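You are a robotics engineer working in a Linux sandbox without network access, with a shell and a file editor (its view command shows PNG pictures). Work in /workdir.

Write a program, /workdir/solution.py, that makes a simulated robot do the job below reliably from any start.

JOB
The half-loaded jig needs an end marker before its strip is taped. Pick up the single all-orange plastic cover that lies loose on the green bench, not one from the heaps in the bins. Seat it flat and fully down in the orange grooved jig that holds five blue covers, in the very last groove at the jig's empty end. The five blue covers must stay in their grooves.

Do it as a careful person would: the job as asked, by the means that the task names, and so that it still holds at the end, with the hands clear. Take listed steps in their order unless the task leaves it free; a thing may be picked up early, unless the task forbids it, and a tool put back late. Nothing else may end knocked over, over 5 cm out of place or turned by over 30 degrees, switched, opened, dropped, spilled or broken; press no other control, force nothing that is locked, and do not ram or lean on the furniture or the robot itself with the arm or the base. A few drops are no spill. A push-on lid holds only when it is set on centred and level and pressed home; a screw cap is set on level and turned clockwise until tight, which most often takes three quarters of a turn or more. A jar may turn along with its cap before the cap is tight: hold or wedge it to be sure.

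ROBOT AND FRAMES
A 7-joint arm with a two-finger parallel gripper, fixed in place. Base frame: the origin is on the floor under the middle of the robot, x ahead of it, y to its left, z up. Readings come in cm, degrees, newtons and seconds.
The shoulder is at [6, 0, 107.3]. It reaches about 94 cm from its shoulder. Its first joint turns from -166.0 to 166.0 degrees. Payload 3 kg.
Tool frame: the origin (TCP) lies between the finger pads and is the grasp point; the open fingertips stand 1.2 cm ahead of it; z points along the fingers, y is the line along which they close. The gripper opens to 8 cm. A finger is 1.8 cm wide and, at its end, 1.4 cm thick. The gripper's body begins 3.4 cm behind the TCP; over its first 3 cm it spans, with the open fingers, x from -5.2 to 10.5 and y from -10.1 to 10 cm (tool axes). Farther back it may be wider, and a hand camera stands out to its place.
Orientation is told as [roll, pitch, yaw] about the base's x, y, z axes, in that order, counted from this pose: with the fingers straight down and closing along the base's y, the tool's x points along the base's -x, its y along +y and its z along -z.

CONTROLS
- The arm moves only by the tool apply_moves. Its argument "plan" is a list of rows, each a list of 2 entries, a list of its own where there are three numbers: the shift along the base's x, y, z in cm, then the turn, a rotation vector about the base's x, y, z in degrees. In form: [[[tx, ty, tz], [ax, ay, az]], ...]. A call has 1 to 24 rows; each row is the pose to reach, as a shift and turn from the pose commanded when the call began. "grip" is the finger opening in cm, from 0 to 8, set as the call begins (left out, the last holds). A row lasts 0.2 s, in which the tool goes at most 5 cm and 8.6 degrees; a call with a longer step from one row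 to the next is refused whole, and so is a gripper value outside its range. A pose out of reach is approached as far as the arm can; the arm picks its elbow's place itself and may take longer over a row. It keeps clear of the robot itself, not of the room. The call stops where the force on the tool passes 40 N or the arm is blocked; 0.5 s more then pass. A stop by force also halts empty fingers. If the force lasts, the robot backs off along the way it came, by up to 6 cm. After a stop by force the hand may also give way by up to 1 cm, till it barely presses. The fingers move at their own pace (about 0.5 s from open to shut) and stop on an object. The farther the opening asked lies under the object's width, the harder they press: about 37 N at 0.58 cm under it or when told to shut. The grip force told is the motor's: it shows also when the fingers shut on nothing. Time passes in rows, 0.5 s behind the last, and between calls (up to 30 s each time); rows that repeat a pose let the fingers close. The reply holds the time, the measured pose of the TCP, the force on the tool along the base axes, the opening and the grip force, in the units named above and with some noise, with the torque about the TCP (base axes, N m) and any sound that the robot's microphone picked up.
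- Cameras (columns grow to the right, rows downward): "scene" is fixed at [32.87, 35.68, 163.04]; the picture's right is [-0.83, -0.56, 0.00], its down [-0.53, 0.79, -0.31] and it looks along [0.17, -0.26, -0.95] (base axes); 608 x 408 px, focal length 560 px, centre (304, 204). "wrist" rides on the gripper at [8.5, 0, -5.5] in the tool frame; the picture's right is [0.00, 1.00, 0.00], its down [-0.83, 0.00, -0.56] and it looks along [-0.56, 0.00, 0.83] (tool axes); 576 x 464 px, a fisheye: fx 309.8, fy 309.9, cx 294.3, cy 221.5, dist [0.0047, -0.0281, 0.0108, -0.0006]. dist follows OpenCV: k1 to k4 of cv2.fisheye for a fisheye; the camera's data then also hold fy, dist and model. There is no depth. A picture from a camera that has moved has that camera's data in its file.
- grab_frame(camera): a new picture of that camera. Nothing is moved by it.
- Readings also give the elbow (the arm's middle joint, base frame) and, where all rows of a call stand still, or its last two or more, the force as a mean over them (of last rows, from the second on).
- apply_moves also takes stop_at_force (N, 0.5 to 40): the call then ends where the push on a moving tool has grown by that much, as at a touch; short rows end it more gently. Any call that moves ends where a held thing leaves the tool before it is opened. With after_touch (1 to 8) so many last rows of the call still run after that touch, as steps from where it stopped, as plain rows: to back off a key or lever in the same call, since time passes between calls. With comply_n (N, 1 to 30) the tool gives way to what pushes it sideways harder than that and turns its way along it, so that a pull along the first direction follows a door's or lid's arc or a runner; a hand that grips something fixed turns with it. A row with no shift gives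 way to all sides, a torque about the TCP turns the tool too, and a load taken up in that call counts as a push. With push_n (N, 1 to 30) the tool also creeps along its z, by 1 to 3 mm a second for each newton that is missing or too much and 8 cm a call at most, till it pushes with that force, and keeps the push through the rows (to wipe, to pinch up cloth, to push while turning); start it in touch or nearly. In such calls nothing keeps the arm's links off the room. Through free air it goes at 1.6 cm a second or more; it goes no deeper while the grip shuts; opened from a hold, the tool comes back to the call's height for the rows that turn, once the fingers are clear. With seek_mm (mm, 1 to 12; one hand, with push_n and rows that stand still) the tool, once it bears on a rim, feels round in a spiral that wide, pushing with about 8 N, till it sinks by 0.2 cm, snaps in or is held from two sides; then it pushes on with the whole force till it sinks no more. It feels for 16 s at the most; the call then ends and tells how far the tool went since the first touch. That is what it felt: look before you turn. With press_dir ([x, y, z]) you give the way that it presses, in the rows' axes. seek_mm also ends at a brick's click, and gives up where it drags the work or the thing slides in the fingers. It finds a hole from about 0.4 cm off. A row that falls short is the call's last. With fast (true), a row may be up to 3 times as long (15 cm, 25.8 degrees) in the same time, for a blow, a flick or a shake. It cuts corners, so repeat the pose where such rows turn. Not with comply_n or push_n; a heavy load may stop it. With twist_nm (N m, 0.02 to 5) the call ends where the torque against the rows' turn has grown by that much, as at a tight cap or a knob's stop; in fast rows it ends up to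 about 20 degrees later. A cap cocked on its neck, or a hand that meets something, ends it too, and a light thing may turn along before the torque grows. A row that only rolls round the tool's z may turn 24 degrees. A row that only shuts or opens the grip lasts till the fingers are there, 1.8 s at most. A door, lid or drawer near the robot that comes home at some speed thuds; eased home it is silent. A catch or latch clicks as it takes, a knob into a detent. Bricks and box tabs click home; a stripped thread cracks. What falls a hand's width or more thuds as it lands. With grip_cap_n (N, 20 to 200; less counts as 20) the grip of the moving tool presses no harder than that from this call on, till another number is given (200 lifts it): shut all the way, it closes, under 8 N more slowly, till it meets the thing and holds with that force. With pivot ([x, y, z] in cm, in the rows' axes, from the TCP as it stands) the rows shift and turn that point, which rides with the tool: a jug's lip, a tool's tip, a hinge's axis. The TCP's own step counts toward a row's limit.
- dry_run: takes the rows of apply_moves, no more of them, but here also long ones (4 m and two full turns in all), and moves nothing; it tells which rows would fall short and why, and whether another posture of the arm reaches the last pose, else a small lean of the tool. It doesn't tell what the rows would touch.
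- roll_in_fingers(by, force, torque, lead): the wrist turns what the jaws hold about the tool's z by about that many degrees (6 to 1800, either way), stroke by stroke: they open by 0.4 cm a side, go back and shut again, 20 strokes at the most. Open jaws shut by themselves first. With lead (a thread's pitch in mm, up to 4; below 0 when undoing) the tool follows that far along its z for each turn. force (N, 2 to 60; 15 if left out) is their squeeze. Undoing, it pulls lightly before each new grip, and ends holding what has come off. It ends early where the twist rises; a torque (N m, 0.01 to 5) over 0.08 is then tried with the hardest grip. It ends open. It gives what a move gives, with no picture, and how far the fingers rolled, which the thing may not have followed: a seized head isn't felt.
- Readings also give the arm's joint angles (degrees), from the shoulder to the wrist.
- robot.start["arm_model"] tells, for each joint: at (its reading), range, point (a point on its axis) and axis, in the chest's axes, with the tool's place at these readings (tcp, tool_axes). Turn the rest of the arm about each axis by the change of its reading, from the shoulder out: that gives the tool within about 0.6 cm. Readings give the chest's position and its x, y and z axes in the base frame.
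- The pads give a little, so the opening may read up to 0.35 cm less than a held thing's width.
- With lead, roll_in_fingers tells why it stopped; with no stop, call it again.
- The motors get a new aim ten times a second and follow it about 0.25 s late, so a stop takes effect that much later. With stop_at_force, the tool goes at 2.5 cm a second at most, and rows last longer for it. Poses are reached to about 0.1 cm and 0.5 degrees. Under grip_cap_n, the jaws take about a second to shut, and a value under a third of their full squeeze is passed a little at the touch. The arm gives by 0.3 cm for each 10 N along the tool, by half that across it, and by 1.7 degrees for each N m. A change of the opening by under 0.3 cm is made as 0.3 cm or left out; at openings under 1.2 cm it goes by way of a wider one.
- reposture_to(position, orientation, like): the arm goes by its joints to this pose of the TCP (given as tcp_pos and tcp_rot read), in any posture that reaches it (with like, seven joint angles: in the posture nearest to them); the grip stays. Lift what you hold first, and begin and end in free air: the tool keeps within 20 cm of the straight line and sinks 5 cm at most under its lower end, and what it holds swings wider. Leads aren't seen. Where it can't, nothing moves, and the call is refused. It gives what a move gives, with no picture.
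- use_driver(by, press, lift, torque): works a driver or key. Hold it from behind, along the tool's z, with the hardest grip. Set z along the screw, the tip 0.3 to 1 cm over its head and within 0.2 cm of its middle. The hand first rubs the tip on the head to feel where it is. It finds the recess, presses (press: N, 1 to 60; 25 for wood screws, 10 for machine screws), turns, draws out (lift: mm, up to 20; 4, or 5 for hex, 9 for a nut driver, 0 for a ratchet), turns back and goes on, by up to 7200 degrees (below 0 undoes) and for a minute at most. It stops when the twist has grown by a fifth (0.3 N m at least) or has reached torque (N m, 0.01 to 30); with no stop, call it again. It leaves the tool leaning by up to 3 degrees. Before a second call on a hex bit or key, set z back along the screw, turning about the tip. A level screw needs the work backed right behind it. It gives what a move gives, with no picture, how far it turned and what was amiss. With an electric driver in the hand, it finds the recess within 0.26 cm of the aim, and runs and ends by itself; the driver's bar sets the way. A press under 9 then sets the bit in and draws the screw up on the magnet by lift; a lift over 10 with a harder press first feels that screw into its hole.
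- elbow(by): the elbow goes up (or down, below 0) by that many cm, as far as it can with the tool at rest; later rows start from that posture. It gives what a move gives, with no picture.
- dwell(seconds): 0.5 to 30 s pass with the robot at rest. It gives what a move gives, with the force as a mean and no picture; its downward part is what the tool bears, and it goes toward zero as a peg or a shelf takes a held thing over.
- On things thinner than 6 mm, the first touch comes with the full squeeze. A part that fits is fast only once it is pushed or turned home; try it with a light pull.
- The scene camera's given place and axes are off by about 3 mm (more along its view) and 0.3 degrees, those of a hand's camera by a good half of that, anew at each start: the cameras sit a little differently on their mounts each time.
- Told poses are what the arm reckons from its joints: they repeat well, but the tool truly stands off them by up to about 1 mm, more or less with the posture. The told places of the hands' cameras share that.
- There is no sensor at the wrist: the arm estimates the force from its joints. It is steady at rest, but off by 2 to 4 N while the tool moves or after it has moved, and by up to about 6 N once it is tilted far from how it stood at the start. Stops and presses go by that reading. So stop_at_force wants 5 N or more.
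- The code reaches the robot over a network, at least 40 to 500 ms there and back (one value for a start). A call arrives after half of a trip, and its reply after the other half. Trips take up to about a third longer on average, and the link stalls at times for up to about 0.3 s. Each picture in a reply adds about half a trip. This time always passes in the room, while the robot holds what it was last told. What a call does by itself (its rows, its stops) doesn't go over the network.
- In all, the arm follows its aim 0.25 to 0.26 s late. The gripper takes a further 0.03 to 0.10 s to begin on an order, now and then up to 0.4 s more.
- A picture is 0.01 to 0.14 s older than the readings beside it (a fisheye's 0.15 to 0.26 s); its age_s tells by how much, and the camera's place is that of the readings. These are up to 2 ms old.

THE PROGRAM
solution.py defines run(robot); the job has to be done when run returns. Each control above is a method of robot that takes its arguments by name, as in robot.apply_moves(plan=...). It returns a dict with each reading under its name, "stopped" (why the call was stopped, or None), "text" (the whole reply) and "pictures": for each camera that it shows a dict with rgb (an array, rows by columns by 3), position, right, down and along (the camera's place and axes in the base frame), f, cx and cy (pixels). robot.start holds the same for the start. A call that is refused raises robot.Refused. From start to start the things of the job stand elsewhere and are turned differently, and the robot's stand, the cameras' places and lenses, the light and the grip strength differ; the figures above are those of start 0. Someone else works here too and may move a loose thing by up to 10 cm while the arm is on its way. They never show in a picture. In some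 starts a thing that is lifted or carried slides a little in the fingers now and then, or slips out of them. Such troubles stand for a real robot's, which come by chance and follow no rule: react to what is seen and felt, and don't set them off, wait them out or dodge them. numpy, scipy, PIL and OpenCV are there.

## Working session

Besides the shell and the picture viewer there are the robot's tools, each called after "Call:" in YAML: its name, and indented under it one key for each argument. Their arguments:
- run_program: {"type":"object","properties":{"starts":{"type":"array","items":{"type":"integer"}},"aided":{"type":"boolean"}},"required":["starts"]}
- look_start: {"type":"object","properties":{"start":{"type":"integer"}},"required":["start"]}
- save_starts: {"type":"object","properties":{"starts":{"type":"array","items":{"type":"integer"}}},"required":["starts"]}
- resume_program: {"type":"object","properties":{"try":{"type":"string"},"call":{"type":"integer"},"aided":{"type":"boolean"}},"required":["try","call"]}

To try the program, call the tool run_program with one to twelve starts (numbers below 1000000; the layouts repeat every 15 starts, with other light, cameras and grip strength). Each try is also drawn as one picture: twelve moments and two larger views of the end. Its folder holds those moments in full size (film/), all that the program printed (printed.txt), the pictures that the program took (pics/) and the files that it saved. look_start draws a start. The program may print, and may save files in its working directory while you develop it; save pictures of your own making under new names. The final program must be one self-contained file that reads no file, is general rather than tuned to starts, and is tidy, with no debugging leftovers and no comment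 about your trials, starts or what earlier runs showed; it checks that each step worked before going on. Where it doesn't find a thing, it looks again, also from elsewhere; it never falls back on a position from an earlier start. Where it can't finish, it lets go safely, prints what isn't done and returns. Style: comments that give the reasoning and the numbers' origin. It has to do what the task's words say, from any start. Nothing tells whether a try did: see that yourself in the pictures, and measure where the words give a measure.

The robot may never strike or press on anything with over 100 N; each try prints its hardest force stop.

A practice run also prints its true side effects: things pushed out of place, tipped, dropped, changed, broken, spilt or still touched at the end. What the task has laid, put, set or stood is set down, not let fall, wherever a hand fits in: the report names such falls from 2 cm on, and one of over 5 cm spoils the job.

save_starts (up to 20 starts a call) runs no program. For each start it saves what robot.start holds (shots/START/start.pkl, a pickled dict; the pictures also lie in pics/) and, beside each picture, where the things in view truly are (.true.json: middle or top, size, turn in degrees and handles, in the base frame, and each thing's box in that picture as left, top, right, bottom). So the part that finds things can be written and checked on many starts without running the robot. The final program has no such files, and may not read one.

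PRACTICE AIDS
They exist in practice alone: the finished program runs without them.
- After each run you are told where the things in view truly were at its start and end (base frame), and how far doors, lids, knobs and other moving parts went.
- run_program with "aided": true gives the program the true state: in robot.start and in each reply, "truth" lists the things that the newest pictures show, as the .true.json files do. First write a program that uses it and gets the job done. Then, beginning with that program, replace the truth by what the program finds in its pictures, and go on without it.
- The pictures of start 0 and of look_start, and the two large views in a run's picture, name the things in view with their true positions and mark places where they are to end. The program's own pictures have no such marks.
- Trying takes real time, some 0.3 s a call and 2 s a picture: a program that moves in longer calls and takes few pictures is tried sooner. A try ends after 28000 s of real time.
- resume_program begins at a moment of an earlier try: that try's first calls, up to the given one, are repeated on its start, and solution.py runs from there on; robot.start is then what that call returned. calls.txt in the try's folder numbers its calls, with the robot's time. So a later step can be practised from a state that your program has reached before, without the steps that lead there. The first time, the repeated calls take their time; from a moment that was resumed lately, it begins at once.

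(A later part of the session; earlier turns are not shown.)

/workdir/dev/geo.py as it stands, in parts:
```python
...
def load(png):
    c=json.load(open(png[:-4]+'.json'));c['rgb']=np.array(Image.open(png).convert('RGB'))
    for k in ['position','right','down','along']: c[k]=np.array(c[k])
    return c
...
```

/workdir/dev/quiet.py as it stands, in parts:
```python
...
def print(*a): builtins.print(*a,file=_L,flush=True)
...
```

```bash
cd /workdir; sed -n 420,900p solution.py
```

```text
def coverness(view, jig):
    """1 where a picture has the cover's colour, 0 on the jig's top and off orange.

    The cover's plastic is redder: its hue is about 0.72 of the jig's in the same light.
    """
    bare = jig.world(lattice(0.6, 7.2, -3.3, 3.3, 0.3))[None]
    seen = view.sample(view.orange, bare) > 0.99
    if seen.sum() < 30:
        return np.zeros_like(view.r)
    jig_hue = np.percentile(view.sample(view.hue, bare)[seen], 60)
    return view.orange * np.clip((0.93 - view.hue / jig_hue) / 0.2, 0, 1)


def find_cover_by_jig(view, jig):
    """The cover on the jig, leaning on it or lying close beside it, or None.

    The camera must be low and over the jig: the hand's shade then keeps the two oranges
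    from bleaching, and the jig's side walls, as red as the cover, are hidden.
    """
    top = TopView(view, jig.xy, jig.z + COVER_RIM / 2, 14.0, 0.1)
    # Beside the jig any orange is the cover, however bleached.
    beside = top.mask(view.orange) & ~top.grown(top.silhouette(jig), 0.1)
    image = np.maximum(top.warp(coverness(view, jig)), beside) * (box_distance(jig, JIG_L, JIG_W, top.xy) < 5.5)
    patch = lattice(-4, 4, -4, 4, top.cell).reshape(81, 81, 2)
    best, best_score = None, 0.4   # thin red seams, as round the blue covers, reach about 0.2
    for yaw in np.arange(0, 180, 3.0):
        outside = box_distance(Pose(0, 0, 0, yaw), COVER_L - COVER_W, 0, patch) - COVER_W / 2
        bar, fringe = outside < 0, (outside > 0.15) & (outside < 0.65)
        score = cv2.filter2D(image, -1, bar / bar.sum() - fringe / fringe.sum())
        if score.max() > best_score:
            best, best_score = Pose(*top.xy.reshape(-1, 2)[score.argmax()], top.z, yaw), score.max()
    if best is None:
        return None
    # Only a cover that lies flat on the jig is seen at its full length at this height.
    filled = min(top.at(image, best.world(side * lattice(2.3, 2.9, -0.3, 0.3, 0.1))).mean() for side in (-1, 1))
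    if filled > 0.4 and box_distance(jig, JIG_L, JIG_W, best.xy) < 0:
        return best
    # Else each end that is not well over the jig is down on the bench, further along its ray.
    ends, eye = best.world([[-2.5, 0], [2.5, 0]]), view.position
    down = box_distance(jig, JIG_L, JIG_W, ends) > -0.8
    ends[down] = eye + (ends[down] - eye) * (jig.z - JIG_H + COVER_RIM - eye[2]) / (top.z - eye[2])
    dx, dy, dz = ends[1] - ends[0]
    return Pose(*ends.mean(0), np.degrees(np.arctan2(dy, dx)), np.degrees(np.arctan2(dz, np.hypot(dx, dy))))


def fit_rim(view, image, guess, freedom):
    """The cover fitted to an image that is 1 on it and 0 around, or None if it is not at the guess."""
    image = cv2.GaussianBlur(image.astype(np.float32), (0, 0), 0.8)
    # Seen aslant, its thickness makes it about 0.25 cm wider than its rim.
    outline = COVER_OUTLINE + COVER_OUTLINE[:, 3:] * [0, 0.125, 0, 0]
    cover, met = fit_outline(view, image, outline, guess, freedom, (1.0, 0.5, 0.3, 0.25))
    return cover if met.mean() > 0.55 and view.sample(image, cover.world(COVER_CORE)).mean() > 0.5 else None


def refine_cover(view, guess):
    """The cover on the bench fitted to its rim, or None if it is not at the guess."""
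    on_orange = view.sample(view.orange, guess.world(COVER_CORE)) > 0.99
    if on_orange.sum() < 10:
        return None
    # In the hand's shade the amber tape passes for orange, but is yellower than the cover.
    own_hue = np.percentile(view.sample(view.hue, guess.world(COVER_CORE))[on_orange], 75)
    return fit_rim(view, view.orange & (view.hue < own_hue + 0.2), guess, (1, 1, 0.05, 8, 1e-3))


def shows_keel(view, cover):
    """Whether a close picture shows the creases that run along the cover's underside."""
    along, across = np.arange(-2.2, 2.2, 0.03), np.arange(-0.9, 0.91, 0.03)
    points = cover.world(np.stack(np.meshgrid(along, across), -1))
    # Red is saturated on orange, so green and blue carry the shading.
    profile = np.log(view.sample(view.rgb[..., 1:], points) + 5).mean((1, 2))
    # The second derivative passes creases and drops the face's even shading. It comes to
    # 0.0030 at most on the face and to 0.0039 or more on the underside.
    creases = gaussian_filter1d(profile, 2.0, order=2)[np.abs(across) < 0.26]
    return np.sqrt(np.mean(creases ** 2)) > 0.0035


def blue_covers_in_place(view, jig):
    """How many of the first grooves show a blue cover from end to end."""
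    strip = lattice(-2.6, 2.6, -0.35, 0.35, 0.1)
    count = 0
    for index in range(BLUE_COUNT):
        points = groove(jig, index).world(strip)[None]
        # Glints whiten parts of the film, so the test is for no orange and some blue.
        count += view.sample(view.orange, points).mean() < 0.15 and view.sample(view.blue, points).mean() > 0.3
    return count


# ---------------------------------------------------------------- room for the hand

# The hand from below as a cross of discs, (along, across) its yaw: the body lies across
# (10.1 cm each way), the camera (10.5) and the box opposite (5.2) along.
BODY_RADIUS = 2.2
BODY = np.vstack([lattice(0, 0, -8.0, 8.0, 2.0), lattice(-8.6, 3.3, 0, 0, 2.0)])
# What stays below a bin's rim at DRAG_LEAN: the body and the wrist, set back.
LEANING_BODY = np.vstack([lattice(2.0, 3.6, -8.0, 8.0, 1.6), lattice(4.0, 8.0, -2.0, 2.0, 2.0)])
FINGER_RADIUS = np.hypot(FINGER_W, FINGER_T) / 2
LOAD = lattice(0, 0, -3.8, 3.8, 1.3)   # the fingertips and the cover between them
# What comes within 2 cm of the bench as the hand leans one way (camera) and the other (body).
LEAN_SWEEP = np.vstack([lattice(-13.5, -9, -3, 3, 1.5), lattice(2, 8, -11, 11, 1.5)])


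def placed(shape, poses):
    """Base-frame points of a shape (along, across) at each of an array of poses (x, y, yaw)."""
    along, across = (np.moveaxis(heading(poses[..., 2:] + turn), 0, -1) for turn in (0, 90))
    return poses[..., None, :2] + shape[:, :1] * along + shape[:, 1:] * across


class Site:
    """What stands in the hand's way: the bins for its body, the jig for its fingers."""

    def __init__(self, jig):
        self.jig = jig
        self.centre = jig.xy
        self.rims = self.bare = False

    def update(self, scene, wrist, fingertips):
        """Take in two pictures of one moment, the wrist's from well above the bins.

        Blue is mapped at the height of a bin's rim. What is really lower falls elsewhere
        in each picture, and so is wiped out by the other one.
        """
        bench = self.jig.z - JIG_H
        far, near = (TopView(view, self.centre, bench + BIN_H, 45.0, 0.3) for view in (scene, wrist))
        rows, columns = np.indices(wrist.r.shape)
        # The wrist camera sees freely above the fingers and within 55 degrees of its axis.
        field = ((rows < wrist.project(fingertips)[1] - 10)
                 & (np.hypot(columns - wrist.cam["cx"], rows - wrist.cam["cy"]) < 0.95 * wrist.cam["f"]))
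        seen = far.mask(scene.bin_blue) | near.mask(wrist.bin_blue & wrist.lit_blue)
        empty = far.mask(scene.green) | near.mask(field) & ~near.grown(near.mask(wrist.blue), 0.3)
        empty |= box_distance(self.jig, JIG_L + 5, JIG_W + 5, near.xy) < 0   # its blue covers
        self.rims = (self.rims | seen) & ~empty
        solid = np.any(near.blobs(near.closed(self.rims, 0.6), 6.0, np.inf) + [np.zeros_like(seen)], axis=0)
        self.grid = near
        self.from_rim = near.distances(solid)
        floor = TopView(wrist, self.centre, bench, 45.0, 0.3)
        self.bare |= floor.mask(wrist.green) | TopView(scene, self.centre, bench, 45.0, 0.3).mask(scene.green)
        self.bench_top = floor.closed(self.bare, 5.0)   # bridges the jigs and the lamps' glare

    def rim_distance(self, points):
        return self.grid.at(self.from_rim, points)

    def blue_distance(self, points):
        middle = Pose(*self.jig.world([GROOVES[BLUE_COUNT // 2], 0]), self.jig.yaw)
        return box_distance(middle, BLUE_COUNT * PITCH, COVER_L, points)

    def jig_distance(self, points):
        return box_distance(self.jig, JIG_L, JIG_W, points)

    def on_jig(self, cover):
        return cover.z > self.jig.z - GROOVE_DEPTH

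    def may_lean(self, cover):
        """Whether an end of it may rest on the jig's edge; from above that is hard to tell."""
        return not self.on_jig(cover) and self.jig_distance(cover.world(COVER_ENDS)).min() < 0.3

    def finger_room(self, hand, opening, on_jig):
        """Gap between the fingers and the jig, or the blue covers if they work on its top."""
        offset = (opening + FINGER_T) / 2
        fingers = hand.world([[0, -offset], [0, offset]])
        return (self.blue_distance(fingers) if on_jig else self.jig_distance(fingers)).min() - FINGER_RADIUS

    def body_room(self, hand):
        """Gap between the lowered hand's body and the bins, its reach counted as a wall."""
        # A lean (slope) takes the wrist, 21 cm above the TCP, away from the camera's side.
        reach = REACH - 21 * np.sin(np.radians(hand.slope)) * heading(hand.yaw) @ heading(bearing(hand.xy))
        body = replace(hand, slope=0.0).world(LEANING_BODY if hand.slope else BODY)
        return min(self.rim_distance(body).min() - BODY_RADIUS, reach - np.linalg.norm(hand.xy - SHOULDER))

    def room(self, hand, opening, on_jig):
        return min(self.body_room(hand), self.finger_room(hand, opening, on_jig))

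    def is_open_place(self, cover, on_jig):
        """Whether the cover could lie there well clear of other things."""
        if on_jig:
            along, across = self.jig.local(cover.xy)
            outline = cover.world(COVER_OUTLINE[:, :2])
            return along < GROOVES[-1] and abs(across) < 1.6 and self.blue_distance(outline).min() > 0.5
        return self.grid.at(self.bare, cover.world(lattice(-5.5, 5.5, -2.0, 2.0, 1.0))).mean() > 0.95

    def open_place(self, near, yaw):
        """The nearest spot on the bench with room for a grip along or across this yaw; or None."""
        for shift in sorted(lattice(-30, 30, -30, 30, 2.0), key=np.linalg.norm):
            poses = [Pose(*(near + shift), 0, yaw + turn) for turn in (0, 90)]
            if all(self.is_open_place(pose, False) and self.room(pose, ENDS_OPEN, False) > 2.0 for pose in poses):
                return near + shift
        return None

    def turning_places(self, near):
        """Poses (x, y, yaw) in which the hand has room to lean both ways, the best first."""
        grid = self.grid
        spots = near + lattice(-40, 40, -40, 40, 1.0)
        # The cover needs bench all round it. The arm follows a deep lean best at middle reach, and sideways.
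        spots = spots[(grid.at(grid.distances(~self.bench_top), spots) > 8)
                      & (abs(np.linalg.norm(spots - SHOULDER, axis=1) - 58) < 15)]
        poses = np.vstack([np.column_stack([spots, bearing(spots) + side * turn])
                           for side in (-1, 1) for turn in (75, 90, 105, 120)])
        sweep = placed(LEAN_SWEEP, poses)
        # The wrist, 6 cm in radius, is below a bin's rim up to 20 cm from the TCP.
        clear = ((np.minimum(self.jig_distance(sweep), self.rim_distance(sweep) - 1).min(-1) > 0.5)
                 & (self.rim_distance(placed(lattice(-10, 20, 0, 0, 2.0), poses)).min(-1) > 8)
                 & grid.at(grid.closed(self.bare, 1.0), placed(lattice(-4, 4, -5, 5, 1.0), poses)).all(-1))
        # What else is not bare may be glare or lie flat, but is best left alone.
        cost = np.linalg.norm(poses[:, :2] - near, axis=1) + 2 * grid.at(self.bench_top & ~self.bare, sweep).sum(-1)
        return poses[clear][cost[clear].argsort()]

    def route(self, start, goal, yaw_range):
        """Rows (x, y, yaw) and their heights for the carry on which a slip would do least harm."""
        grid = self.grid
        # The cover itself no longer lies where the hand stands.
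        from_things = grid.distances(~self.bare & (np.linalg.norm(grid.xy - start[:2], axis=-1) > 4))
        off_bench = grid.grown(~self.bench_top, COVER_L / 2)

        def body_gap(poses):
            return self.rim_distance(placed(BODY, poses)).min(-1) - BODY_RADIUS

        def heights(poses):
            load = placed(LOAD, poses)
            free = np.minimum(grid.at(from_things, load), self.jig_distance(load)).min(-1) > FINGER_RADIUS + 0.6
            # The body keeps 1 cm from the bins, or as much as it has had at the start.
            by_bin = body_gap(poses) < min(1.0, body_gap(start) - 0.1)
            return np.where(by_bin, OVER_BIN_H, np.where(free, SKIM_H, OVER_JIG_H))

        # There is one corner on the way. The hand may turn before it, after it and at the goal.
        ways = np.array([[start, [*corner, yaw], [*goal[:2], arrival], goal]
                         for corner in (start + goal)[:2] / 2 + lattice(-14, 14, -14, 14, 2.0)
                         for yaw in (start[2], *np.clip(goal[2] + np.arange(-60, 61, 30), *yaw_range))
                         for arrival in (yaw, goal[2])])
        legs = np.diff(ways, axis=1)
        counts = np.maximum(np.linalg.norm(legs[..., :2], axis=-1) / 1.5, abs(legs[..., 2]) / 7.5)
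        poses = ways[:, :-1, None] + np.linspace(0, 1, 14)[:, None] * legs[:, :, None]
        load = placed(LOAD, poses)
        # At a rim's height the fingers reach 2.5 cm beyond their tips, so that is barred.
        harm = (heights(poses) ** 2 + 6 * np.clip(2.2 - body_gap(poses), 0, 1.2)
                + 200 * np.maximum(2.5 - self.rim_distance(load).min(-1), 0)
                + 30 * np.maximum(0.7 - self.blue_distance(load[..., 1:-1, :]).min(-1), 0)
                + 30 * grid.at(off_bench, poses))
        best = (counts * (1 + harm.mean(-1))).sum(1).argmin()
        rows = np.vstack([[start]] + [np.linspace(first, first + leg, int(np.ceil(count)) + 1)[1:]
                                      for first, leg, count in zip(ways[best], legs[best], counts[best])])
        # The hand is up a row early and a row too long, and climbs or sinks 1 cm to a row.
        apart = abs(np.arange(len(rows))[:, None] - np.arange(len(rows)))
        return rows, (heights(rows) - np.maximum(apart - 1, 0)).max(1)


# ---------------------------------------------------------------- the arm

class Hand:
    """Moves in absolute poses, light touches, the grip and the cameras."""

    def __init__(self, robot):
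        self.robot = robot
        self.state = robot.start
        self.clamped = False   # shut on the cover, whether or not it is still there
        self.roll_range = robot.start["arm_model"]["range"][6]
        self.gains = {name: white_balance(picture) for name, picture in robot.start["pictures"].items()}
        # Rows count from the commanded pose, so that is kept here, with the yaw unwrapped.
        self.position = np.array(self.state["tcp_pos"], float)
        self.angles = np.array(self.state["tcp_rot"], float)

    @property
    def yaw(self):
        return self.angles[2]

    @property
    def measured(self):
        return np.array(self.state["tcp_pos"], float)

    @property
    def opening(self):
        return self.state["width"]

    @property
    def gripping(self):
        """The motor's force shows also when shut on nothing; the cover is 0.5 cm at its thinnest."""
        return self.state["gripper_force"] > 5 and self.opening > 0.2

    @property
    def elbow_swung(self):
        """On straight moves, an elbow far out to one side swings on until the shoulder is at its stop."""
        return abs(self.state["joint angles"][2]) > 25

    @property
    def behind_mast(self):
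        """Whether the forearm is hooked round the mast. On the near side it passes 8 cm off at least."""
        elbow = np.array(self.state["elbow"][:2], float)
        dx, dy = self.measured[:2] - elbow
        along, left = Pose(*elbow, 0, np.degrees(np.arctan2(dy, dx))).local(MAST)
        return along > 0 and left < 8.0

    def look(self, camera="wrist"):
        picture = self.robot.grab_frame(camera=camera)["pictures"][camera]
        return View(picture, self.gains[camera])

    def yaw_range(self, xy, spare=12.0):
        """The yaws that the last joint can hold at xy.

        With the fingers down, that joint reads the arm's bearing less the yaw.
        """
        joint = self.state["joint angles"][6] + wrap(bearing(xy) - bearing(self.position))
        return self.yaw + joint - self.roll_range[1] + spare, self.yaw + joint - self.roll_range[0] - spare

    def reachable_yaw(self, xy, yaw, spare=12.0):
        """This yaw give or take full turns, as the last joint can hold it at xy; or None."""
        low, high = self.yaw_range(xy, spare)
        nearest = self.yaw + wrap(yaw - self.yaw)
        return next((option for option in (nearest, nearest - 360, nearest + 360) if low < option < high), None)

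    def move(self, position, yaw=None, pitch=0.0, step=4.0, **options):
        """Go there on a straight line, `step` cm to a row. False if it did not get there."""
        start = np.concatenate([self.position, self.angles])
        goal = np.concatenate([position, [0.0, pitch, self.yaw if yaw is None else yaw]])
        span = goal - start
        # The limits are 5 cm and 8.6 degrees to a row.
        count = int(np.ceil(max(np.linalg.norm(span[:3]) / step, np.linalg.norm(span[3:]) / 7.5, 1)))
        return self.follow(np.linspace(start, goal, count + 1)[1:], **options)

    def follow(self, poses, **options):
        """Pass through poses (x, y, z, roll, pitch, yaw), one to a row. False if it did not get there."""
        way = poses[-1, :3] - self.position
        poses = np.vstack([poses, poses[-1]])   # a row at rest, so that a picture taken next is current
        for chunk in np.array_split(poses, np.ceil(len(poses) / 24)):   # 24 rows to a call
            back = Rotation.from_euler("xyz", self.angles, degrees=True).inv()
            plan = [[(pose[:3] - self.position).tolist(),
                     (Rotation.from_euler("xyz", pose[3:], degrees=True) * back).as_rotvec(degrees=True).tolist()]
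                    for pose in chunk]
            self.state = self.robot.apply_moves(plan=plan, **options)
            # A pose out of reach ends a call without a stop being told.
            if (self.state["stopped"] or np.linalg.norm(self.measured - chunk[-1, :3]) > 0.8
                    or abs(wrap(self.state["tcp_rot"] - chunk[-1, 3:])).max() > 4.0):
                self.adopt_stop(way)
                return False
            self.position, self.angles = chunk[-1, :3], chunk[-1, 3:]
        return True

    def adopt_stop(self, way):
        """After a stop the commanded pose is the measured one, or its foot on the rows' line."""
        if "row's line" in (self.state["stopped"] or "") and way.any():
            self.position = self.position + way * ((self.measured - self.position) @ way) / (way @ way)
        else:
            self.position = self.measured
        turn = np.array(self.state["tcp_rot"], float)
        self.angles = self.angles + wrap(turn - self.angles)

    def reposture(self, position, yaw):
        """Go there by the joints, to arrive with the elbow straight up. False if nothing moved."""
        aim, middle = bearing(position), np.mean(self.roll_range)
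        like = [float(aim), *UPRIGHT_JOINTS, float(middle + wrap(aim - yaw - middle))]
        try:
            self.state = self.robot.reposture_to(position=position.tolist(),
                                                 orientation=[0.0, 0.0, float(wrap(yaw))], like=like)
        except self.robot.Refused:
            return False
        self.adopt_stop(np.zeros(3))
        return True

    def pass_mast(self):
        """Bring the arm from behind the mast to the front. False if it is still hooked."""
        for aim, reach, z in PAST_MAST:   # where one is refused, the arm may still find a way to the next
            self.reposture(np.append(SHOULDER + reach * heading(aim), z), aim)
        return not self.behind_mast

    def to_height(self, z, **options):
        return self.move(np.append(self.position[:2], z), pitch=self.angles[1], **options)

    def feel_down(self, lowest):
        """Sink at 3 mm/s to a touch. Gives the TCP's height there, or None if there is none above `lowest`."""
        # 6 N lies just above the 2 to 4 N by which the force reading errs in motion.
        # The arm gives by 0.3 cm before it reads that much, so the aim lies deeper.
        touched = not self.to_height(lowest - 0.4, step=0.06, stop_at_force=6.0)
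        return self.measured[2] if touched and self.measured[2] > lowest else None

    def wipe(self, xy):
        """From a touch, bear down with about 3 N and slide there, then lift off."""
        # The arm gives 0.3 cm for 10 N. Faster than 0.7 cm/s the fingertips skid.
        self.to_height(self.position[2] - 0.1)
        self.move(np.append(xy, self.position[2]), pitch=self.angles[1], step=0.13, stop_at_force=12.0)
        self.to_height(self.position[2] + 2.0, step=1.0)

    def grip(self, opening):
        """Set the fingers and give them the 0.5 s stroke and up to 0.5 s of delay."""
        self.clamped = opening < COVER_L
        for _ in range(2):   # a stop by force halts the fingers too
            self.state = self.robot.apply_moves(plan=[[[0, 0, 0], [0, 0, 0]]] * 4, grip=opening)
            if not self.state["stopped"]:
                break
            self.adopt_stop(np.zeros(3))

    def release(self):
        """Open just enough to free the cover, so that the fingers sweep nothing aside."""
        self.grip(min(self.opening + 1.6, ENDS_OPEN))
        self.clamped = False


# ---------------------------------------------------------------- the job

class Unfinished(Exception):
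    """The job cannot go on."""


class Job:
    def __init__(self, robot):
        self.hand = Hand(robot)
        self.bench = BENCH_Z
        self.site = None
        self.cover = None       # where it was last known to be
        self.belied = []        # places where a close look did not find it
        self.tumbled = False    # it has fallen or sat badly, so it may be upside down
        self.face_down = False
        self.blocked = False    # the hand met something on its way down to it
        self.felt = False       # a press has just told where it is
        self.clearings = 0      # tries in a row to get it out of a tight spot

    @property
    def jig(self):
        return self.site.jig

    # ------------------------------------------------------------ getting about

    def level(self, height):
        """The TCP's z when the fingertips are this high over the bench."""
        return self.bench + TIP + height

    def at(self, xy, height):
        return np.append(xy[:2], self.level(height))

    def rise(self, height):
        if self.hand.position[2] < self.level(height) - 0.1:
            self.hand.to_height(self.level(height))

    def travel(self, xy, height, yaw, pitch=0.0, **options):
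        """Take the empty hand there over the bins."""
        self.rise(HOVER_H)
        arrived = self.hand.move(self.at(xy, max(height, HOVER_H)), yaw, pitch, **options)
        return arrived and (height >= HOVER_H or self.hand.to_height(self.level(height)))

    def fly(self, xy, yaw):
        """Take the open hand high over a place; by the joints where a straight move will not do."""
        hand = self.hand
        if not hand.elbow_swung and self.travel(xy, SURVEY_H, yaw, grip=8.0):
            return
        self.travel(hand.position, SURVEY_H, hand.yaw, grip=8.0)
        # Moved by the joints, the hand may sink by 5 cm on the way.
        if not (hand.measured[2] > self.level(HOVER_H + 5) and hand.reposture(self.at(xy, SURVEY_H), yaw)):
            self.travel(xy, SURVEY_H, yaw)

    def jig_yaw(self, xy):
        """The yaw along the jig, if possible with the camera toward its blue end."""
        options = (self.hand.reachable_yaw(xy, self.jig.yaw + turn) for turn in (0, 180))
        return next(yaw for yaw in options if yaw is not None)

    def holds(self):
        """Whether the cover is held by its ends. The opening reads up to 0.35 cm under its length."""
        return self.hand.gripping and abs(self.hand.opening - COVER_L) < 0.5

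    # ------------------------------------------------------------ looking

    def survey(self, xy):
        """Look down on a place with both cameras, and bring the map of the bins up to date."""
        self.fly(xy, self.jig_yaw(xy))
        wrist, scene = self.hand.look(), self.hand.look("scene")
        self.site.update(scene, wrist, self.hand.measured - [0, 0, TIP])
        return wrist, scene

    def survey_jig(self):
        return self.survey(self.jig.world([3.0, 0])[:2])[0]

    def find_jig(self):
        """Find the jig, moving the arm about if it is in the way, and measure it from above."""
        hand = self.hand
        scene = hand.look("scene")
        centre = scene.position + scene.axes[2] * (self.bench - scene.position[2]) / scene.axes[2][2]
        for offset in (None, (0, 0), (-8, 18), (-8, -18), (-22, 0), (12, 0)):
            if offset is not None:
                spot = centre[:2] + offset
                self.fly(spot, np.clip(hand.yaw, *hand.yaw_range(spot)))
                scene = hand.look("scene")
            self.cover = self.cover or find_cover_on_bench(scene, centre, self.bench)
            jig = find_jig(scene, centre, self.bench) or find_jig(hand.look(), centre, self.bench)
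            if jig is None:
```

```bash
cd /workdir; sed -n 900,1340p solution.py
```

```text
            if jig is None:
                continue
            self.site = Site(jig)
            jig = find_jig(self.survey_jig(), jig.xy, self.bench, 20.0)
            if jig is not None:
                self.site.jig, self.bench = jig, jig.z - JIG_H
                return
        raise Unfinished("the jig with the five blue covers was not found")

    def inspect_jig(self, index=-1):
        """The cover if it is on or against the jig, as seen from low over that groove."""
        hand, spot = self.hand, groove(self.jig, index).xy
        if np.linalg.norm(hand.position[:2] - spot) < 1.0:
            hand.move(self.at(hand.position, OVER_BIN_H), step=1.0)
            hand.move(self.at(spot, OVER_BIN_H), self.jig_yaw(spot), grip=8.0)
        else:
            self.travel(spot, OVER_BIN_H, self.jig_yaw(spot), grip=8.0)
        if np.linalg.norm(hand.measured - self.at(spot, OVER_BIN_H)) > 5.0:
            return None   # from afar the jig's ribs pass for a cover
        view = hand.look()
        self.site.jig = refine_jig(view, self.jig, (0.6, 0.3, 0.2)) or self.jig
        cover = find_cover_by_jig(view, self.jig)
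        return cover

    def search_jig(self):
        """The cover if it is on or against the jig.

        Where the light bleaches an end, one that lies flat seems short, as if it leant;
        so there is a second look, with the hand's shade elsewhere.
        """
        first = self.inspect_jig()
        if first and self.site.on_jig(first):
            return first
        second = self.inspect_jig(BLUE_COUNT)
        return second if second and self.site.on_jig(second) else first or second

    def search_bench(self, xy):
        """The cover if it lies free on the bench, as seen from high over xy.

        A distant sighting counts only once the wrist camera has confirmed it from above.
        """
        for _ in range(2):
            wrist, scene = self.survey(xy)
            cover = find_cover_on_bench(wrist, xy, self.bench, self.jig)
            if cover and np.linalg.norm(cover.xy - xy) < 13:
                return cover
            cover = cover or find_cover_on_bench(scene, xy, self.bench, self.jig)
            if cover is None:
                break
            xy = cover.xy
        return None

    def sightings(self):
        """Seek the cover where it was last, then on the jig, then all round."""
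        last = self.cover.xy if self.cover else self.jig.xy
        yield self.search_bench(last)
        yield self.search_jig()
        for turn in range(0, 360, 60):
            spot = last + 16 * heading(self.jig.yaw + turn)
            if 35 < np.linalg.norm(spot - SHOULDER) < REACH:
                yield self.search_bench(spot)

    def find_cover(self):
        """Take the first sighting, but one that a close look has belied only if there is no other."""
        cover = None
        for cover in filter(None, self.sightings()):
            if all(np.linalg.norm(cover.xy - spot) > 2.0 for spot in self.belied):
                break
        if cover is None:
            raise Unfinished("the loose orange cover was not found")
        self.cover = cover

    def sight_cover(self, view):
        """Measure the cover on the bench in a close view. False if it is gone."""
        guess = Pose(*self.cover.xy, self.bench + COVER_RIM, self.cover.yaw)
        cover = refine_cover(view, guess)
        if cover is None:
            guess = find_cover_on_bench(view, guess.xy, self.bench, self.jig, 16.0)
            cover = guess and (refine_cover(view, guess) or guess)
        if cover is None:
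            self.belied.append(self.cover.xy)
        self.cover = cover or self.cover
        return cover is not None

    # ------------------------------------------------------------ making room

    def best_grip(self, cover, on_jig):
        """The room and the yaw for a grip by the cover's ends."""
        yaws = [self.hand.reachable_yaw(cover.xy, cover.yaw + turn) for turn in (90, 270)]
        grips = [(self.site.room(Pose(*cover.xy, 0, yaw), ENDS_OPEN, on_jig), yaw) for yaw in yaws if yaw is not None]
        # With room to spare either way, the smaller turn to the jig's yaw wins.
        return max(grips, key=lambda grip: min(grip[0], 2.0) - abs(wrap(grip[1] - self.jig.yaw)) / 400)

    def plan_drag(self, lean):
        """Where the shut fingers can press on the cover, and the shift to a place with room; or None."""
        site, cover = self.site, self.cover
        on_jig = site.on_jig(cover)
        presses = []
        for along, across in lattice(-2.1, 2.1, -0.7, 0.7, 0.7):
            xy = cover.world([along, across])[:2]
            if on_jig and site.jig_distance(xy) > -0.5:
                continue   # a press on an overhang would tip it off
            for yaw in range(0, 360, 10):
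                press = Pose(*xy, 0, self.hand.reachable_yaw(xy, yaw), lean)
                room = -1 if press.yaw is None else site.room(press, 0, on_jig)
                if room > 0:
                    presses.append((min(room, 1.2) - 0.2 * abs(along) - abs(across), room, press))
        presses = sorted(presses, key=lambda entry: -entry[0])[:40]

        def shifted(pose, shift):
            return replace(pose, x=pose.x + shift[0], y=pose.y + shift[1])

        outline = cover.world(COVER_OUTLINE[:, :2])[:, :2]
        obstacle = site.blue_distance if on_jig else site.jig_distance
        gap = min(obstacle(outline).min(), 0.5)
        for shift in sorted(lattice(-14, 14, -14, 14, 1.0), key=np.linalg.norm):
            goal, way = shifted(cover, shift), np.linspace(0, shift, 9)[1:]
            # No gap may shrink on the way, unless it is ample.
            if (np.linalg.norm(shift) < (1 if on_jig else 3) or not site.is_open_place(goal, on_jig)
                    or self.best_grip(goal, on_jig)[0] < (0.3 if on_jig else 2.0)
                    or min(obstacle(outline + step).min() for step in way) < gap):
                continue
            for _, room, press in presses:
                if all(site.room(shifted(press, step), 0, on_jig) >= min(room, 0.6) for step in way):
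                    return press, shift
        return None

    def drag_clear(self):
        """Draw the cover under the shut fingertips to where it can be gripped, if there is a way."""
        plan = self.plan_drag(0.0) or self.plan_drag(DRAG_LEAN)
        if plan is None:
            return False
        (press, shift), hand = plan, self.hand
        # Leaning, the fingertips touch with their rear edge, which lies back and lower.
        cos, sin = heading(press.slope)
        xy = press.xy - (FINGER_W / 2 * cos - TIP * sin) * heading(press.yaw) * (press.slope > 0)
        dip = FINGER_W / 2 * sin + TIP * (cos - 1)
        # It may stand on its edge or lean, hence the early slowing. The descent ends short
        # of the bench, so a touch means that the cover is there.
        if (self.travel(xy, HOVER_H, press.yaw, press.slope, grip=0.0)
                and hand.to_height(self.cover.z + TIP + dip + 1.8, stop_at_force=8.0)
                and hand.feel_down(self.level(dip + 0.15))):
            hand.wipe(xy + shift)
            self.cover = replace(self.cover, x=self.cover.x + shift[0], y=self.cover.y + shift[1])
        return True

    def plan_pinch(self):
        """The hand's pose for a pinch across the cover, or None if there is no room."""
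        site, cover = self.site, self.cover
        on_jig, leaning = site.on_jig(cover), site.may_lean(cover)
        # One that leans is taken toward the end that sticks up over the jig, where fingers always have room.
        xy = min(cover.world(0.4 * COVER_ENDS)[:, :2], key=site.jig_distance) if leaning else cover.xy
        best, best_score = None, -np.inf
        # Fingers that come askew turn it straight, but on the jig that could push a blue cover out.
        for skew in (0,) if on_jig else (0, -15, 15, -30, 30):
            for turn in (0, 180):
                pinch = Pose(*xy, 0, self.hand.reachable_yaw(xy, cover.yaw + turn + skew))
                if pinch.yaw is None:
                    continue
                room = site.body_room(pinch) if leaning else site.room(pinch, PINCH_OPEN, on_jig)
                score = min(room, 1.0) - abs(skew) / 40
                if room > -0.5 and score > best_score:
                    best, best_score = pinch, score
        return best

    def lift_clear(self):
        """Pinch the cover across, to lay it aside, if there is room. It may roll."""
        hand, site, pinch = self.hand, self.site, self.plan_pinch()
        if pinch is None:
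            return False
        if not (self.travel(pinch.xy, HOVER_H, pinch.yaw, grip=PINCH_OPEN)
                and hand.to_height(self.level(JIG_H + 1.0), stop_at_force=8.0)):
            return True
        if site.may_lean(self.cover) and min(site.finger_room(pinch, gap, True) for gap in (COVER_W, PINCH_OPEN)) < 0.6:
            hand.to_height(self.level(JIG_H + 0.45), step=0.06, stop_at_force=6.0)   # 0.2 cm over the blue covers
        elif hand.feel_down(self.level(-0.5)):
            hand.to_height(hand.position[2] + 0.1)   # so that the fingers do not draw the jig along
        hand.grip(0.0)
        self.tumbled = True
        return True

    def make_room(self):
        """Get the cover out of a tight spot. False if there is no way."""
        # A drag keeps it face up, but needs it flat on the bench. What fails is not repeated at once.
        flat = abs(self.cover.slope) < 5 and not self.site.on_jig(self.cover)
        self.clearings += 1
        if self.clearings > 9:
            raise Unfinished("the orange cover lies where the hand cannot get at it")
        if flat == (self.clearings % 3 != 0):
            return self.drag_clear() or self.lift_clear()
        return self.lift_clear() or self.drag_clear()

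    # ------------------------------------------------------------ picking up

    def come_down(self, yaw):
        """Straddle the cover on the bench with the fingertips just touching.

        It is looked at anew at each height, since it may be moved meanwhile. Gives the
        last view, or None if the cover is no longer there or something is in the way.
        """
        hand = self.hand
        self.travel(self.cover.xy, HOVER_H, yaw, grip=ENDS_OPEN)
        for height in (OVER_BIN_H, 0.9, 0.0, None):
            planned, view = self.cover, hand.look()
            # Close by, one that stands on its edge does not fit the outline; the grip then tells.
            found = self.sight_cover(view) or height is None
            turn = wrap(self.cover.yaw + 90 - hand.yaw, 180)
            if not found or np.linalg.norm(self.cover.xy - planned.xy) > 1.2 or abs(turn) > 15:
                return None
            if height is None:
                return view
            free = hand.move(np.append(self.cover.xy, hand.position[2]), hand.yaw + turn, step=1.0)
            if height:
                free = free and hand.to_height(self.level(height), stop_at_force=8.0)
            else:
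                touch = hand.feel_down(self.level(-0.5))
                # The bench's height is known to 0.3 cm, and anything lying on it is thicker.
                free = free and touch is not None and touch < self.level(0.45)
                self.bench = touch - TIP if free else self.bench
            if not free:
                self.blocked = True
                return None

    def pick_from_bench(self, yaw):
        view = self.come_down(yaw)
        if view is None:
            return False
        self.face_down = self.tumbled and shows_keel(view, self.cover)
        if self.face_down:   # its rim is then only 0.12 cm up, so both fingertips are pressed to the bench
            self.hand.to_height(self.hand.position[2] - 0.2)
        return self.take()

    def pick_from_jig(self, yaw):
        hand = self.hand
        if not (self.travel(self.cover.xy, HOVER_H, yaw, grip=GROOVE_OPEN)
                and hand.to_height(self.level(JIG_H + 1.2), stop_at_force=8.0)):
            self.blocked = True
            return False
        touch = hand.feel_down(self.level(JIG_H - 0.3))
        if touch and self.site.finger_room(Pose(*hand.position, hand.yaw), GROOVE_OPEN, True) < -0.3:
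            hand.to_height(touch + 0.2)   # a finger that closed on a blue cover would roll it over
        return self.take()

    def take(self):
        """Shut the fingers. True if they have the cover by its ends."""
        # Upside down, it tips up if one finger meets it first and fast, so it is nudged to the middle.
        for opening in (COVER_L + 0.5, COVER_L + 0.1, HOLD) if self.face_down else (HOLD,):
            self.hand.grip(opening)
        self.tumbled = self.tumbled or not self.holds()
        return self.holds()

    # ------------------------------------------------------------ setting down

    def carry(self, xy, yaw):
        """Take the held cover there, as low as the way allows. False if it slipped out."""
        hand = self.hand
        rows, heights = self.site.route(np.append(hand.position[:2], hand.yaw), np.append(xy, yaw), hand.yaw_range(xy))
        if not self.holds():   # pinched across, it may hang aslant, as far as to the bench
            hang = max(hand.position[2] - self.level(0), 1.2)
            heights = np.maximum(heights, np.minimum(heights, OVER_JIG_H) + hang)
        if not hand.to_height(self.level(heights[0]), step=1.0):
            return False
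        upright = np.zeros((len(rows), 2))
        return hand.follow(np.column_stack([rows[:, :2], self.level(heights), upright, rows[:, 2]])) and hand.gripping

    def set_down(self):
        """Lower the held cover until it bears on something, and open. False if it had slipped out."""
        hand = self.hand
        self.cover = Pose(*hand.position[:2], self.bench, hand.yaw + 90)
        if self.holds() and hand.position[2] > self.level(SKIM_H + 0.1):   # a pinched one may hang low
            hand.to_height(self.level(SKIM_H), stop_at_force=8.0)
        if hand.gripping and hand.feel_down(self.level(-0.5)):
            hand.to_height(hand.position[2] + 0.1)   # so that the fingers do not scrape as they open
        held = hand.gripping
        hand.release()
        return held

    def let_go(self):
        """Lift the hand clear. A held cover is first laid on the nearest open stretch of the bench."""
        hand = self.hand
        if hand.gripping:
            spot = self.site.open_place(hand.position[:2], hand.yaw)
            if spot is not None:
                self.carry(spot, hand.yaw)
            self.set_down()
        elif hand.clamped:   # it may hang on unfelt by an edge, so the fingers open while they are low
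            hand.release()
        self.rise(HOVER_H)

    def turn_over(self):
        """Bring the held, upside-down cover onto its keel.

        It is laid down, gripped again with the hand leaning one way, and let go with the
        hand leaning the other way. It tips over once it has been rolled by about 82 degrees.
        """
        hand = self.hand
        for place in self.site.turning_places(hand.position[:2]):
            spot, yaw = place[:2], hand.reachable_yaw(place[:2], place[2], spare=35.0)   # a lean uses some up
            if yaw is not None:
                break
        else:
            raise Unfinished("the cover is upside down, and there is no room to turn it over")
        self.face_down = False   # the next close look or press tells
        if not (self.carry(spot, yaw) and self.set_down()):
            return
        # The hand leans 2 cm up, since at full lean its body hangs 1 cm lower than the upright fingertips.
        hand.to_height(self.level(2.0), step=1.0)
        hand.move(self.at(spot - 0.1 * heading(yaw), 2.0), pitch=GRIP_LEAN)
        hand.feel_down(self.level(0))
        hand.grip(HOLD)
        if self.holds() and hand.to_height(self.level(2.0), step=0.5) and hand.move(hand.position, pitch=FREE_LEAN):
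            hand.feel_down(self.level(0))
        hand.grip(ENDS_OPEN)
        hand.to_height(self.level(HOVER_H))
        hand.move(self.at(hand.position, SURVEY_H))

    def place(self):
        """Lay the held cover in the last groove. True if it was let go there."""
        hand = self.hand
        # From two grooves short of it, the jig's end shows beyond the cover.
        stage = groove(self.jig, -3).xy
        if not self.carry(stage, self.jig_yaw(stage)):
            return False
        if hand.position[2] > self.level(OVER_JIG_H + 0.1):
            hand.to_height(self.level(OVER_JIG_H), stop_at_force=8.0)
        view = hand.look()
        jig = refine_jig(view, self.jig, (1.0, 0.6, 0.3, 0.2))
        if jig is None:
            self.let_go()
            self.find_jig()
            return False
        self.site.jig = jig
        # The camera's error in height shows in the jig, and is the same for the cover.
        height = hand.measured[2] - self.level(0) + jig.z - JIG_H + COVER_RIM
        guess = Pose(*hand.measured[:2], height, hand.yaw + 90)
        held = fit_rim(view, coverness(view, jig), guess, (0.5, 0.5, 0.15, 1.0, 1.5))
        held = held or guess
        goal = groove(jig)
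        yaw = hand.yaw + wrap(goal.yaw - held.yaw, 180)
        xy = Pose(*goal.xy, 0, yaw).world(-Pose(*hand.position, hand.yaw).local(held.xy))
        # The body passes the bin by less than 1 cm here, so the hand feels its way.
        if not (self.holds() and hand.move(self.at(xy, OVER_JIG_H), yaw, step=0.5, stop_at_force=8.0)
                and self.holds() and hand.feel_down(self.level(JIG_H - 0.3)) and self.holds()):
            return False
        hand.grip(GROOVE_OPEN)
        return True

    # ------------------------------------------------------------ checking

    def in_last_groove(self, cover):
        goal = groove(self.jig)
        along, across = np.abs(goal.local(cover.xy))
        # Grooves are 1.48 cm apart, and leave a cover 0.35 cm of play each way.
        return self.site.on_jig(cover) and along < 0.7 and across < 0.4 and abs(wrap(cover.yaw - goal.yaw, 180)) < 6

    def looks_seated(self):
        """False if the cover is seen out of the last groove. In harsh light it may not show."""
        cover = self.inspect_jig()
        return cover is None or self.in_last_groove(cover)

    def press_groove(self, index, yaw):
        """The TCP's z when the shut fingertips rest lightly on the middle of that groove; or None."""
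        hand = self.hand
        if not hand.move(self.at(groove(self.jig, index).xy, OVER_BIN_H), yaw, grip=0.0):
            return None
        hand.to_height(self.level(OVER_JIG_H + 0.2), stop_at_force=8.0)
        touch = hand.feel_down(self.level(JIG_H - 0.3))
        hand.to_height(self.level(OVER_BIN_H), step=1.0)
        return touch

    def press_home(self):
        """Press the cover down, and compare with the ribs of a bare groove. True if it is fully down."""
        # Shut fingers can press at any yaw, so the body is turned away from the bin.
        spot = groove(self.jig).xy
        yaws = np.clip(self.hand.yaw + np.array([0, -20, 20]), *self.hand.yaw_range(spot))
        yaw = max(yaws, key=lambda yaw: self.site.room(Pose(*spot, 0, yaw), 0, True))
        ribs, top = self.press_groove(-3, yaw), self.press_groove(-1, yaw)
        # Fully down, the cover stands 0.2 cm proud; riding on an end 0.35, upside down 0.45.
        proud = top - ribs if top and ribs else 0.0
        self.felt, self.face_down = 0.31 <= proud < 0.65, 0.4 < proud < 0.65
        return 0.09 < proud < 0.31

    # ------------------------------------------------------------ the whole

    def attempt(self):
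        """Do the step that the cover's place calls for. True once the cover is seated."""
        if not self.felt:
            self.find_cover()
            # One that slipped out at the last moment may be where it belongs.
            if self.in_last_groove(self.cover) and self.press_home() and self.looks_seated():
                return True
        on_jig = self.site.on_jig(self.cover)
        room, yaw = self.best_grip(self.cover, on_jig)
        # The bin stands close by the grooves: there the map's doubt goes to the hand, which feels its way.
        cramped = self.blocked or room < (-1.0 if on_jig else 0.0) or abs(self.cover.slope) > 5
        self.blocked = self.felt = False
        if cramped and self.make_room():
            return False
        if not (self.pick_from_jig(yaw) if on_jig else self.pick_from_bench(yaw)):
            return False
        self.clearings = 0
        if self.face_down:
            self.turn_over()
        elif self.place() and self.looks_seated() and self.press_home() and self.looks_seated():
            return True
        self.tumbled = True
        self.cover = groove(self.jig) if self.felt else Pose(*self.hand.position[:2], self.bench, 0)
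        return False

    def do(self):
        if self.hand.behind_mast and not self.hand.pass_mast():
            raise Unfinished("the arm is caught behind its stand's mast")
        self.find_jig()
        for _ in range(ATTEMPTS):
            if self.attempt():
                break
            self.let_go()
        else:
            raise Unfinished("the orange cover is not seated in the last groove")
        count = blue_covers_in_place(self.survey_jig(), self.jig)
        if count < BLUE_COUNT:
            raise Unfinished(f"only {count} blue covers are seen in their grooves")


def run(robot):
    job = Job(robot)
    try:
        job.do()
        print("Done: the orange cover is seated in the last groove, the five blue ones are in theirs.")
    except (Unfinished, robot.Refused) as why:
        print("Not done:", why)
        try:
            job.let_go()
        except robot.Refused as refusal:
            print("The hand could not be cleared:", refusal)
```

View /workdir/runs/061_start5008/film.png

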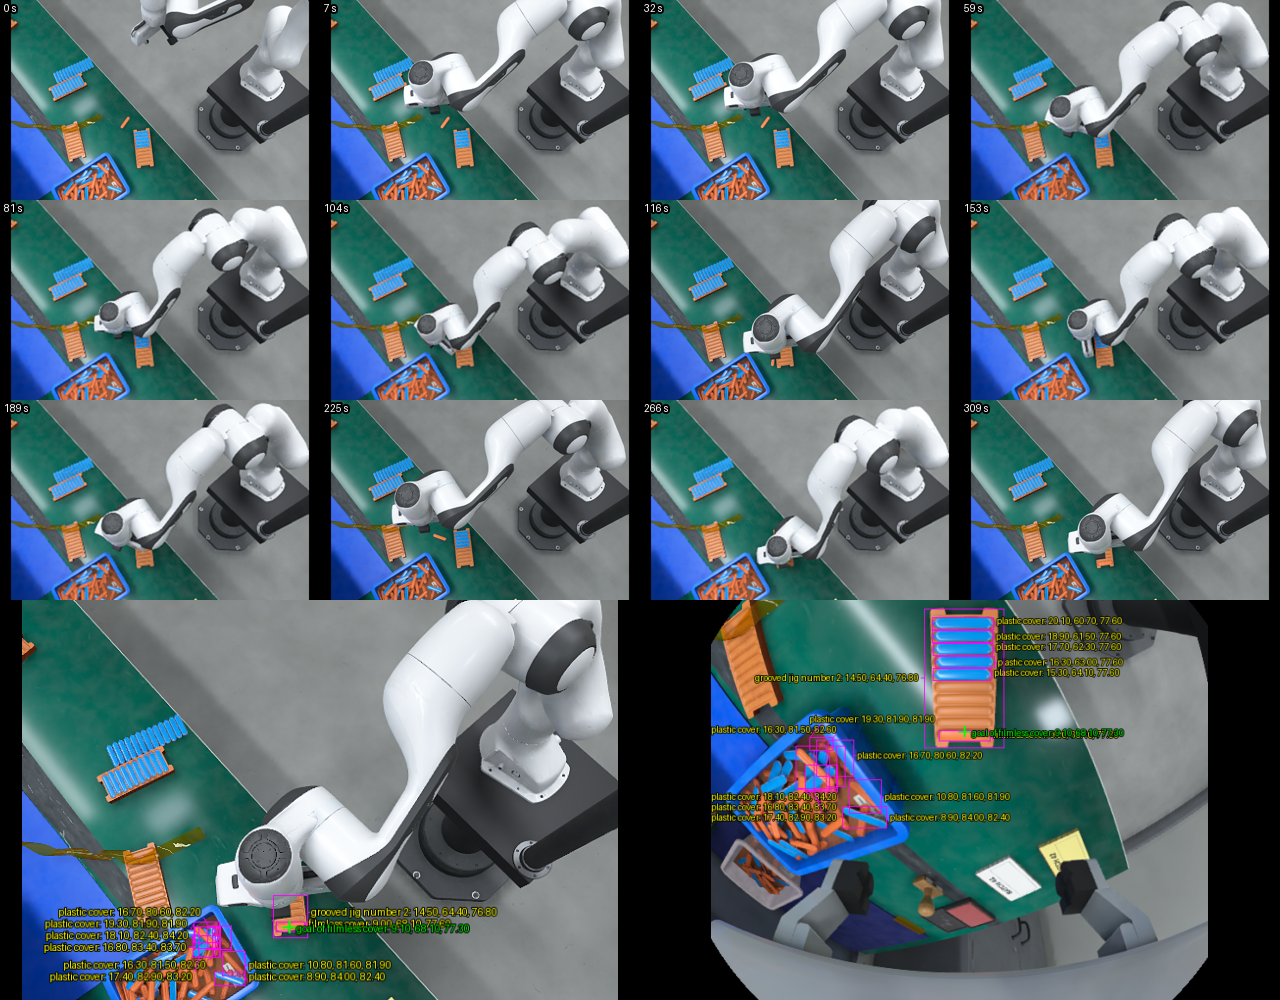

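```bash
cd /workdir; cat dev/g3.py; ls runs/061_start5008/pics | head -12; ls runs/061_start5008/pics | wc -l; cat runs/061_start5008/pics/$(ls runs/061_start5008/pics | grep wrist.json | sed -n 3p); cat dev/final.sh; cat dev/mk.sh; ls src
```

```text
import sys,pickle,cv2,numpy as np
ims=[]
for a in sys.argv[1:]:
    if a.endswith('.png'): im=cv2.imread(a)
    else:
        run,n=a.split(':');r=pickle.load(open('/workdir/runs/%s/f%03d.pkl'%(run,int(n)),'rb'));im=np.array(list(r['pictures'].values())[0]['rgb'])[...,2::-1].astype(np.uint8).copy()
    im=cv2.resize(im,(576,464));cv2.putText(im,a[-22:],(5,20),0,.6,(0,255,255),2);ims.append(im)
while len(ims)%3: ims.append(ims[0]*0)
cv2.imwrite('o.png',np.vstack([np.hstack(ims[i:i+3]) for i in range(0,len(ims),3)]))
000_scene.json
000_scene.png
000_wrist.json
000_wrist.png
001_scene.json
001_scene.png
003_wrist.json
003_wrist.png
005_scene.json
005_scene.png
007_wrist.json
007_wrist.png
106
{"position": [36.4, 57.59, 107.54], "right": [-0.5667, -0.8239, 0.0027], "down": [-0.6813, 0.4704, 0.5608], "along": [-0.4633, 0.316, -0.8279], "f": 309.8, "cx": 294.3, "cy": 221.5, "fy": 309.9, "dist": [0.0047, -0.0281, 0.0108, -0.0006], "model": "fisheye", "age_s": 0.203}#!/bin/bash
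cd /workdir
python - <<'P'
import glob,re,ast,builtins
parts=[''.join(l for l in open(f) if not re.match(r' *log\(',l)).strip('\n') for f in sorted(glob.glob('src/*.py'))]
s='\n\n\n'.join(parts)+'\n';open('solution.py','w').write(s);t=ast.parse(s)
loads={n.id for n in ast.walk(t) if isinstance(n,ast.Name) and isinstance(n.ctx,ast.Load)}|{n.attr for n in ast.walk(t) if isinstance(n,ast.Attribute) and isinstance(n.ctx,ast.Load)}
defs={n.name for n in ast.walk(t) if isinstance(n,(ast.FunctionDef,ast.ClassDef))}|{n.id for n in ast.walk(t) if isinstance(n,ast.Name) and isinstance(n.ctx,ast.Store)}|{a.arg for a in ast.walk(t) if isinstance(a,ast.arg)}|{(a.asname or a.name) for a in ast.walk(t) if isinstance(a,ast.alias)}|{n.name for n in ast.walk(t) if isinstance(n,ast.ExceptHandler)}
print('unused',defs-loads-{'_','run','__init__'})
print('undefined',{n.id for n in ast.walk(t) if isinstance(n,ast.Name)}-defs-set(dir(builtins)))
for f in ast.walk(t):
    if isinstance(f,ast.FunctionDef):
        st={n.id for n in ast.walk(f) if isinstance(n,ast.Name) and isinstance(n.ctx,ast.Store)};ld={n.id for n in ast.walk(f) if isinstance(n,ast.Name) and isinstance(n.ctx,ast.Load)}
        if st-ld-{'_'}: print('local unused',f.name,st-ld)
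print('lines',s.count('\n'),'long',[i+1 for i,l in enumerate(s.split('\n')) if len(l)>120])
P
grep -n -i 'log(\|open(\|truth\|pickle\|trial\|start [0-9]' solution.py
#!/bin/bash
# dev build: src + shim (+ optional extra)
cd /workdir
{ cat src/*.py; cat dev/shim.py; echo "_run=run"; echo "def run(robot): _run(Spy(robot))"; for f in "$@"; do cat $f; done; } > solution.py
python -m py_compile solution.py && echo ok
10_head.py
20_vision.py
25_room.py
30_hand.py
40_job.py
```

```bash
cd /workdir/dev; cat > wm.py <<'E'
import sys,glob,json,cv2,numpy as np,os
run=sys.argv[1]; out=sys.argv[2]; lo=int(sys.argv[3]) if len(sys.argv)>3 else 0
ims=[]
for f in sorted(glob.glob(f'/workdir/runs/{run}/pics/*_wrist.png')):
    n=int(os.path.basename(f)[:3])
    if n<max(lo,1): continue
    j=json.load(open(f[:-3]+'json'))
    im=cv2.imread(f)[20:380,100:480]
    im=cv2.resize(im,(228,216),interpolation=cv2.INTER_AREA)
    cv2.putText(im,'%d z%.0f'%(n,j['position'][2]-76),(3,14),0,.5,(0,255,255),2);ims.append(im)
C=8
while len(ims)%C: ims.append(ims[0]*0)
cv2.imwrite(out,np.vstack([np.hstack(ims[i:i+C]) for i in range(0,len(ims),C)]))
print(run,len(ims))
E
for s in 5000 5001 5003 5004 5007 5008 5010 5011; do python wm.py 061_start$s w$s.png; done
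```

```text
061_start5000 16
061_start5001 16
061_start5003 24
061_start5004 24
061_start5007 24
061_start5008 40
061_start5010 32
061_start5011 16
```

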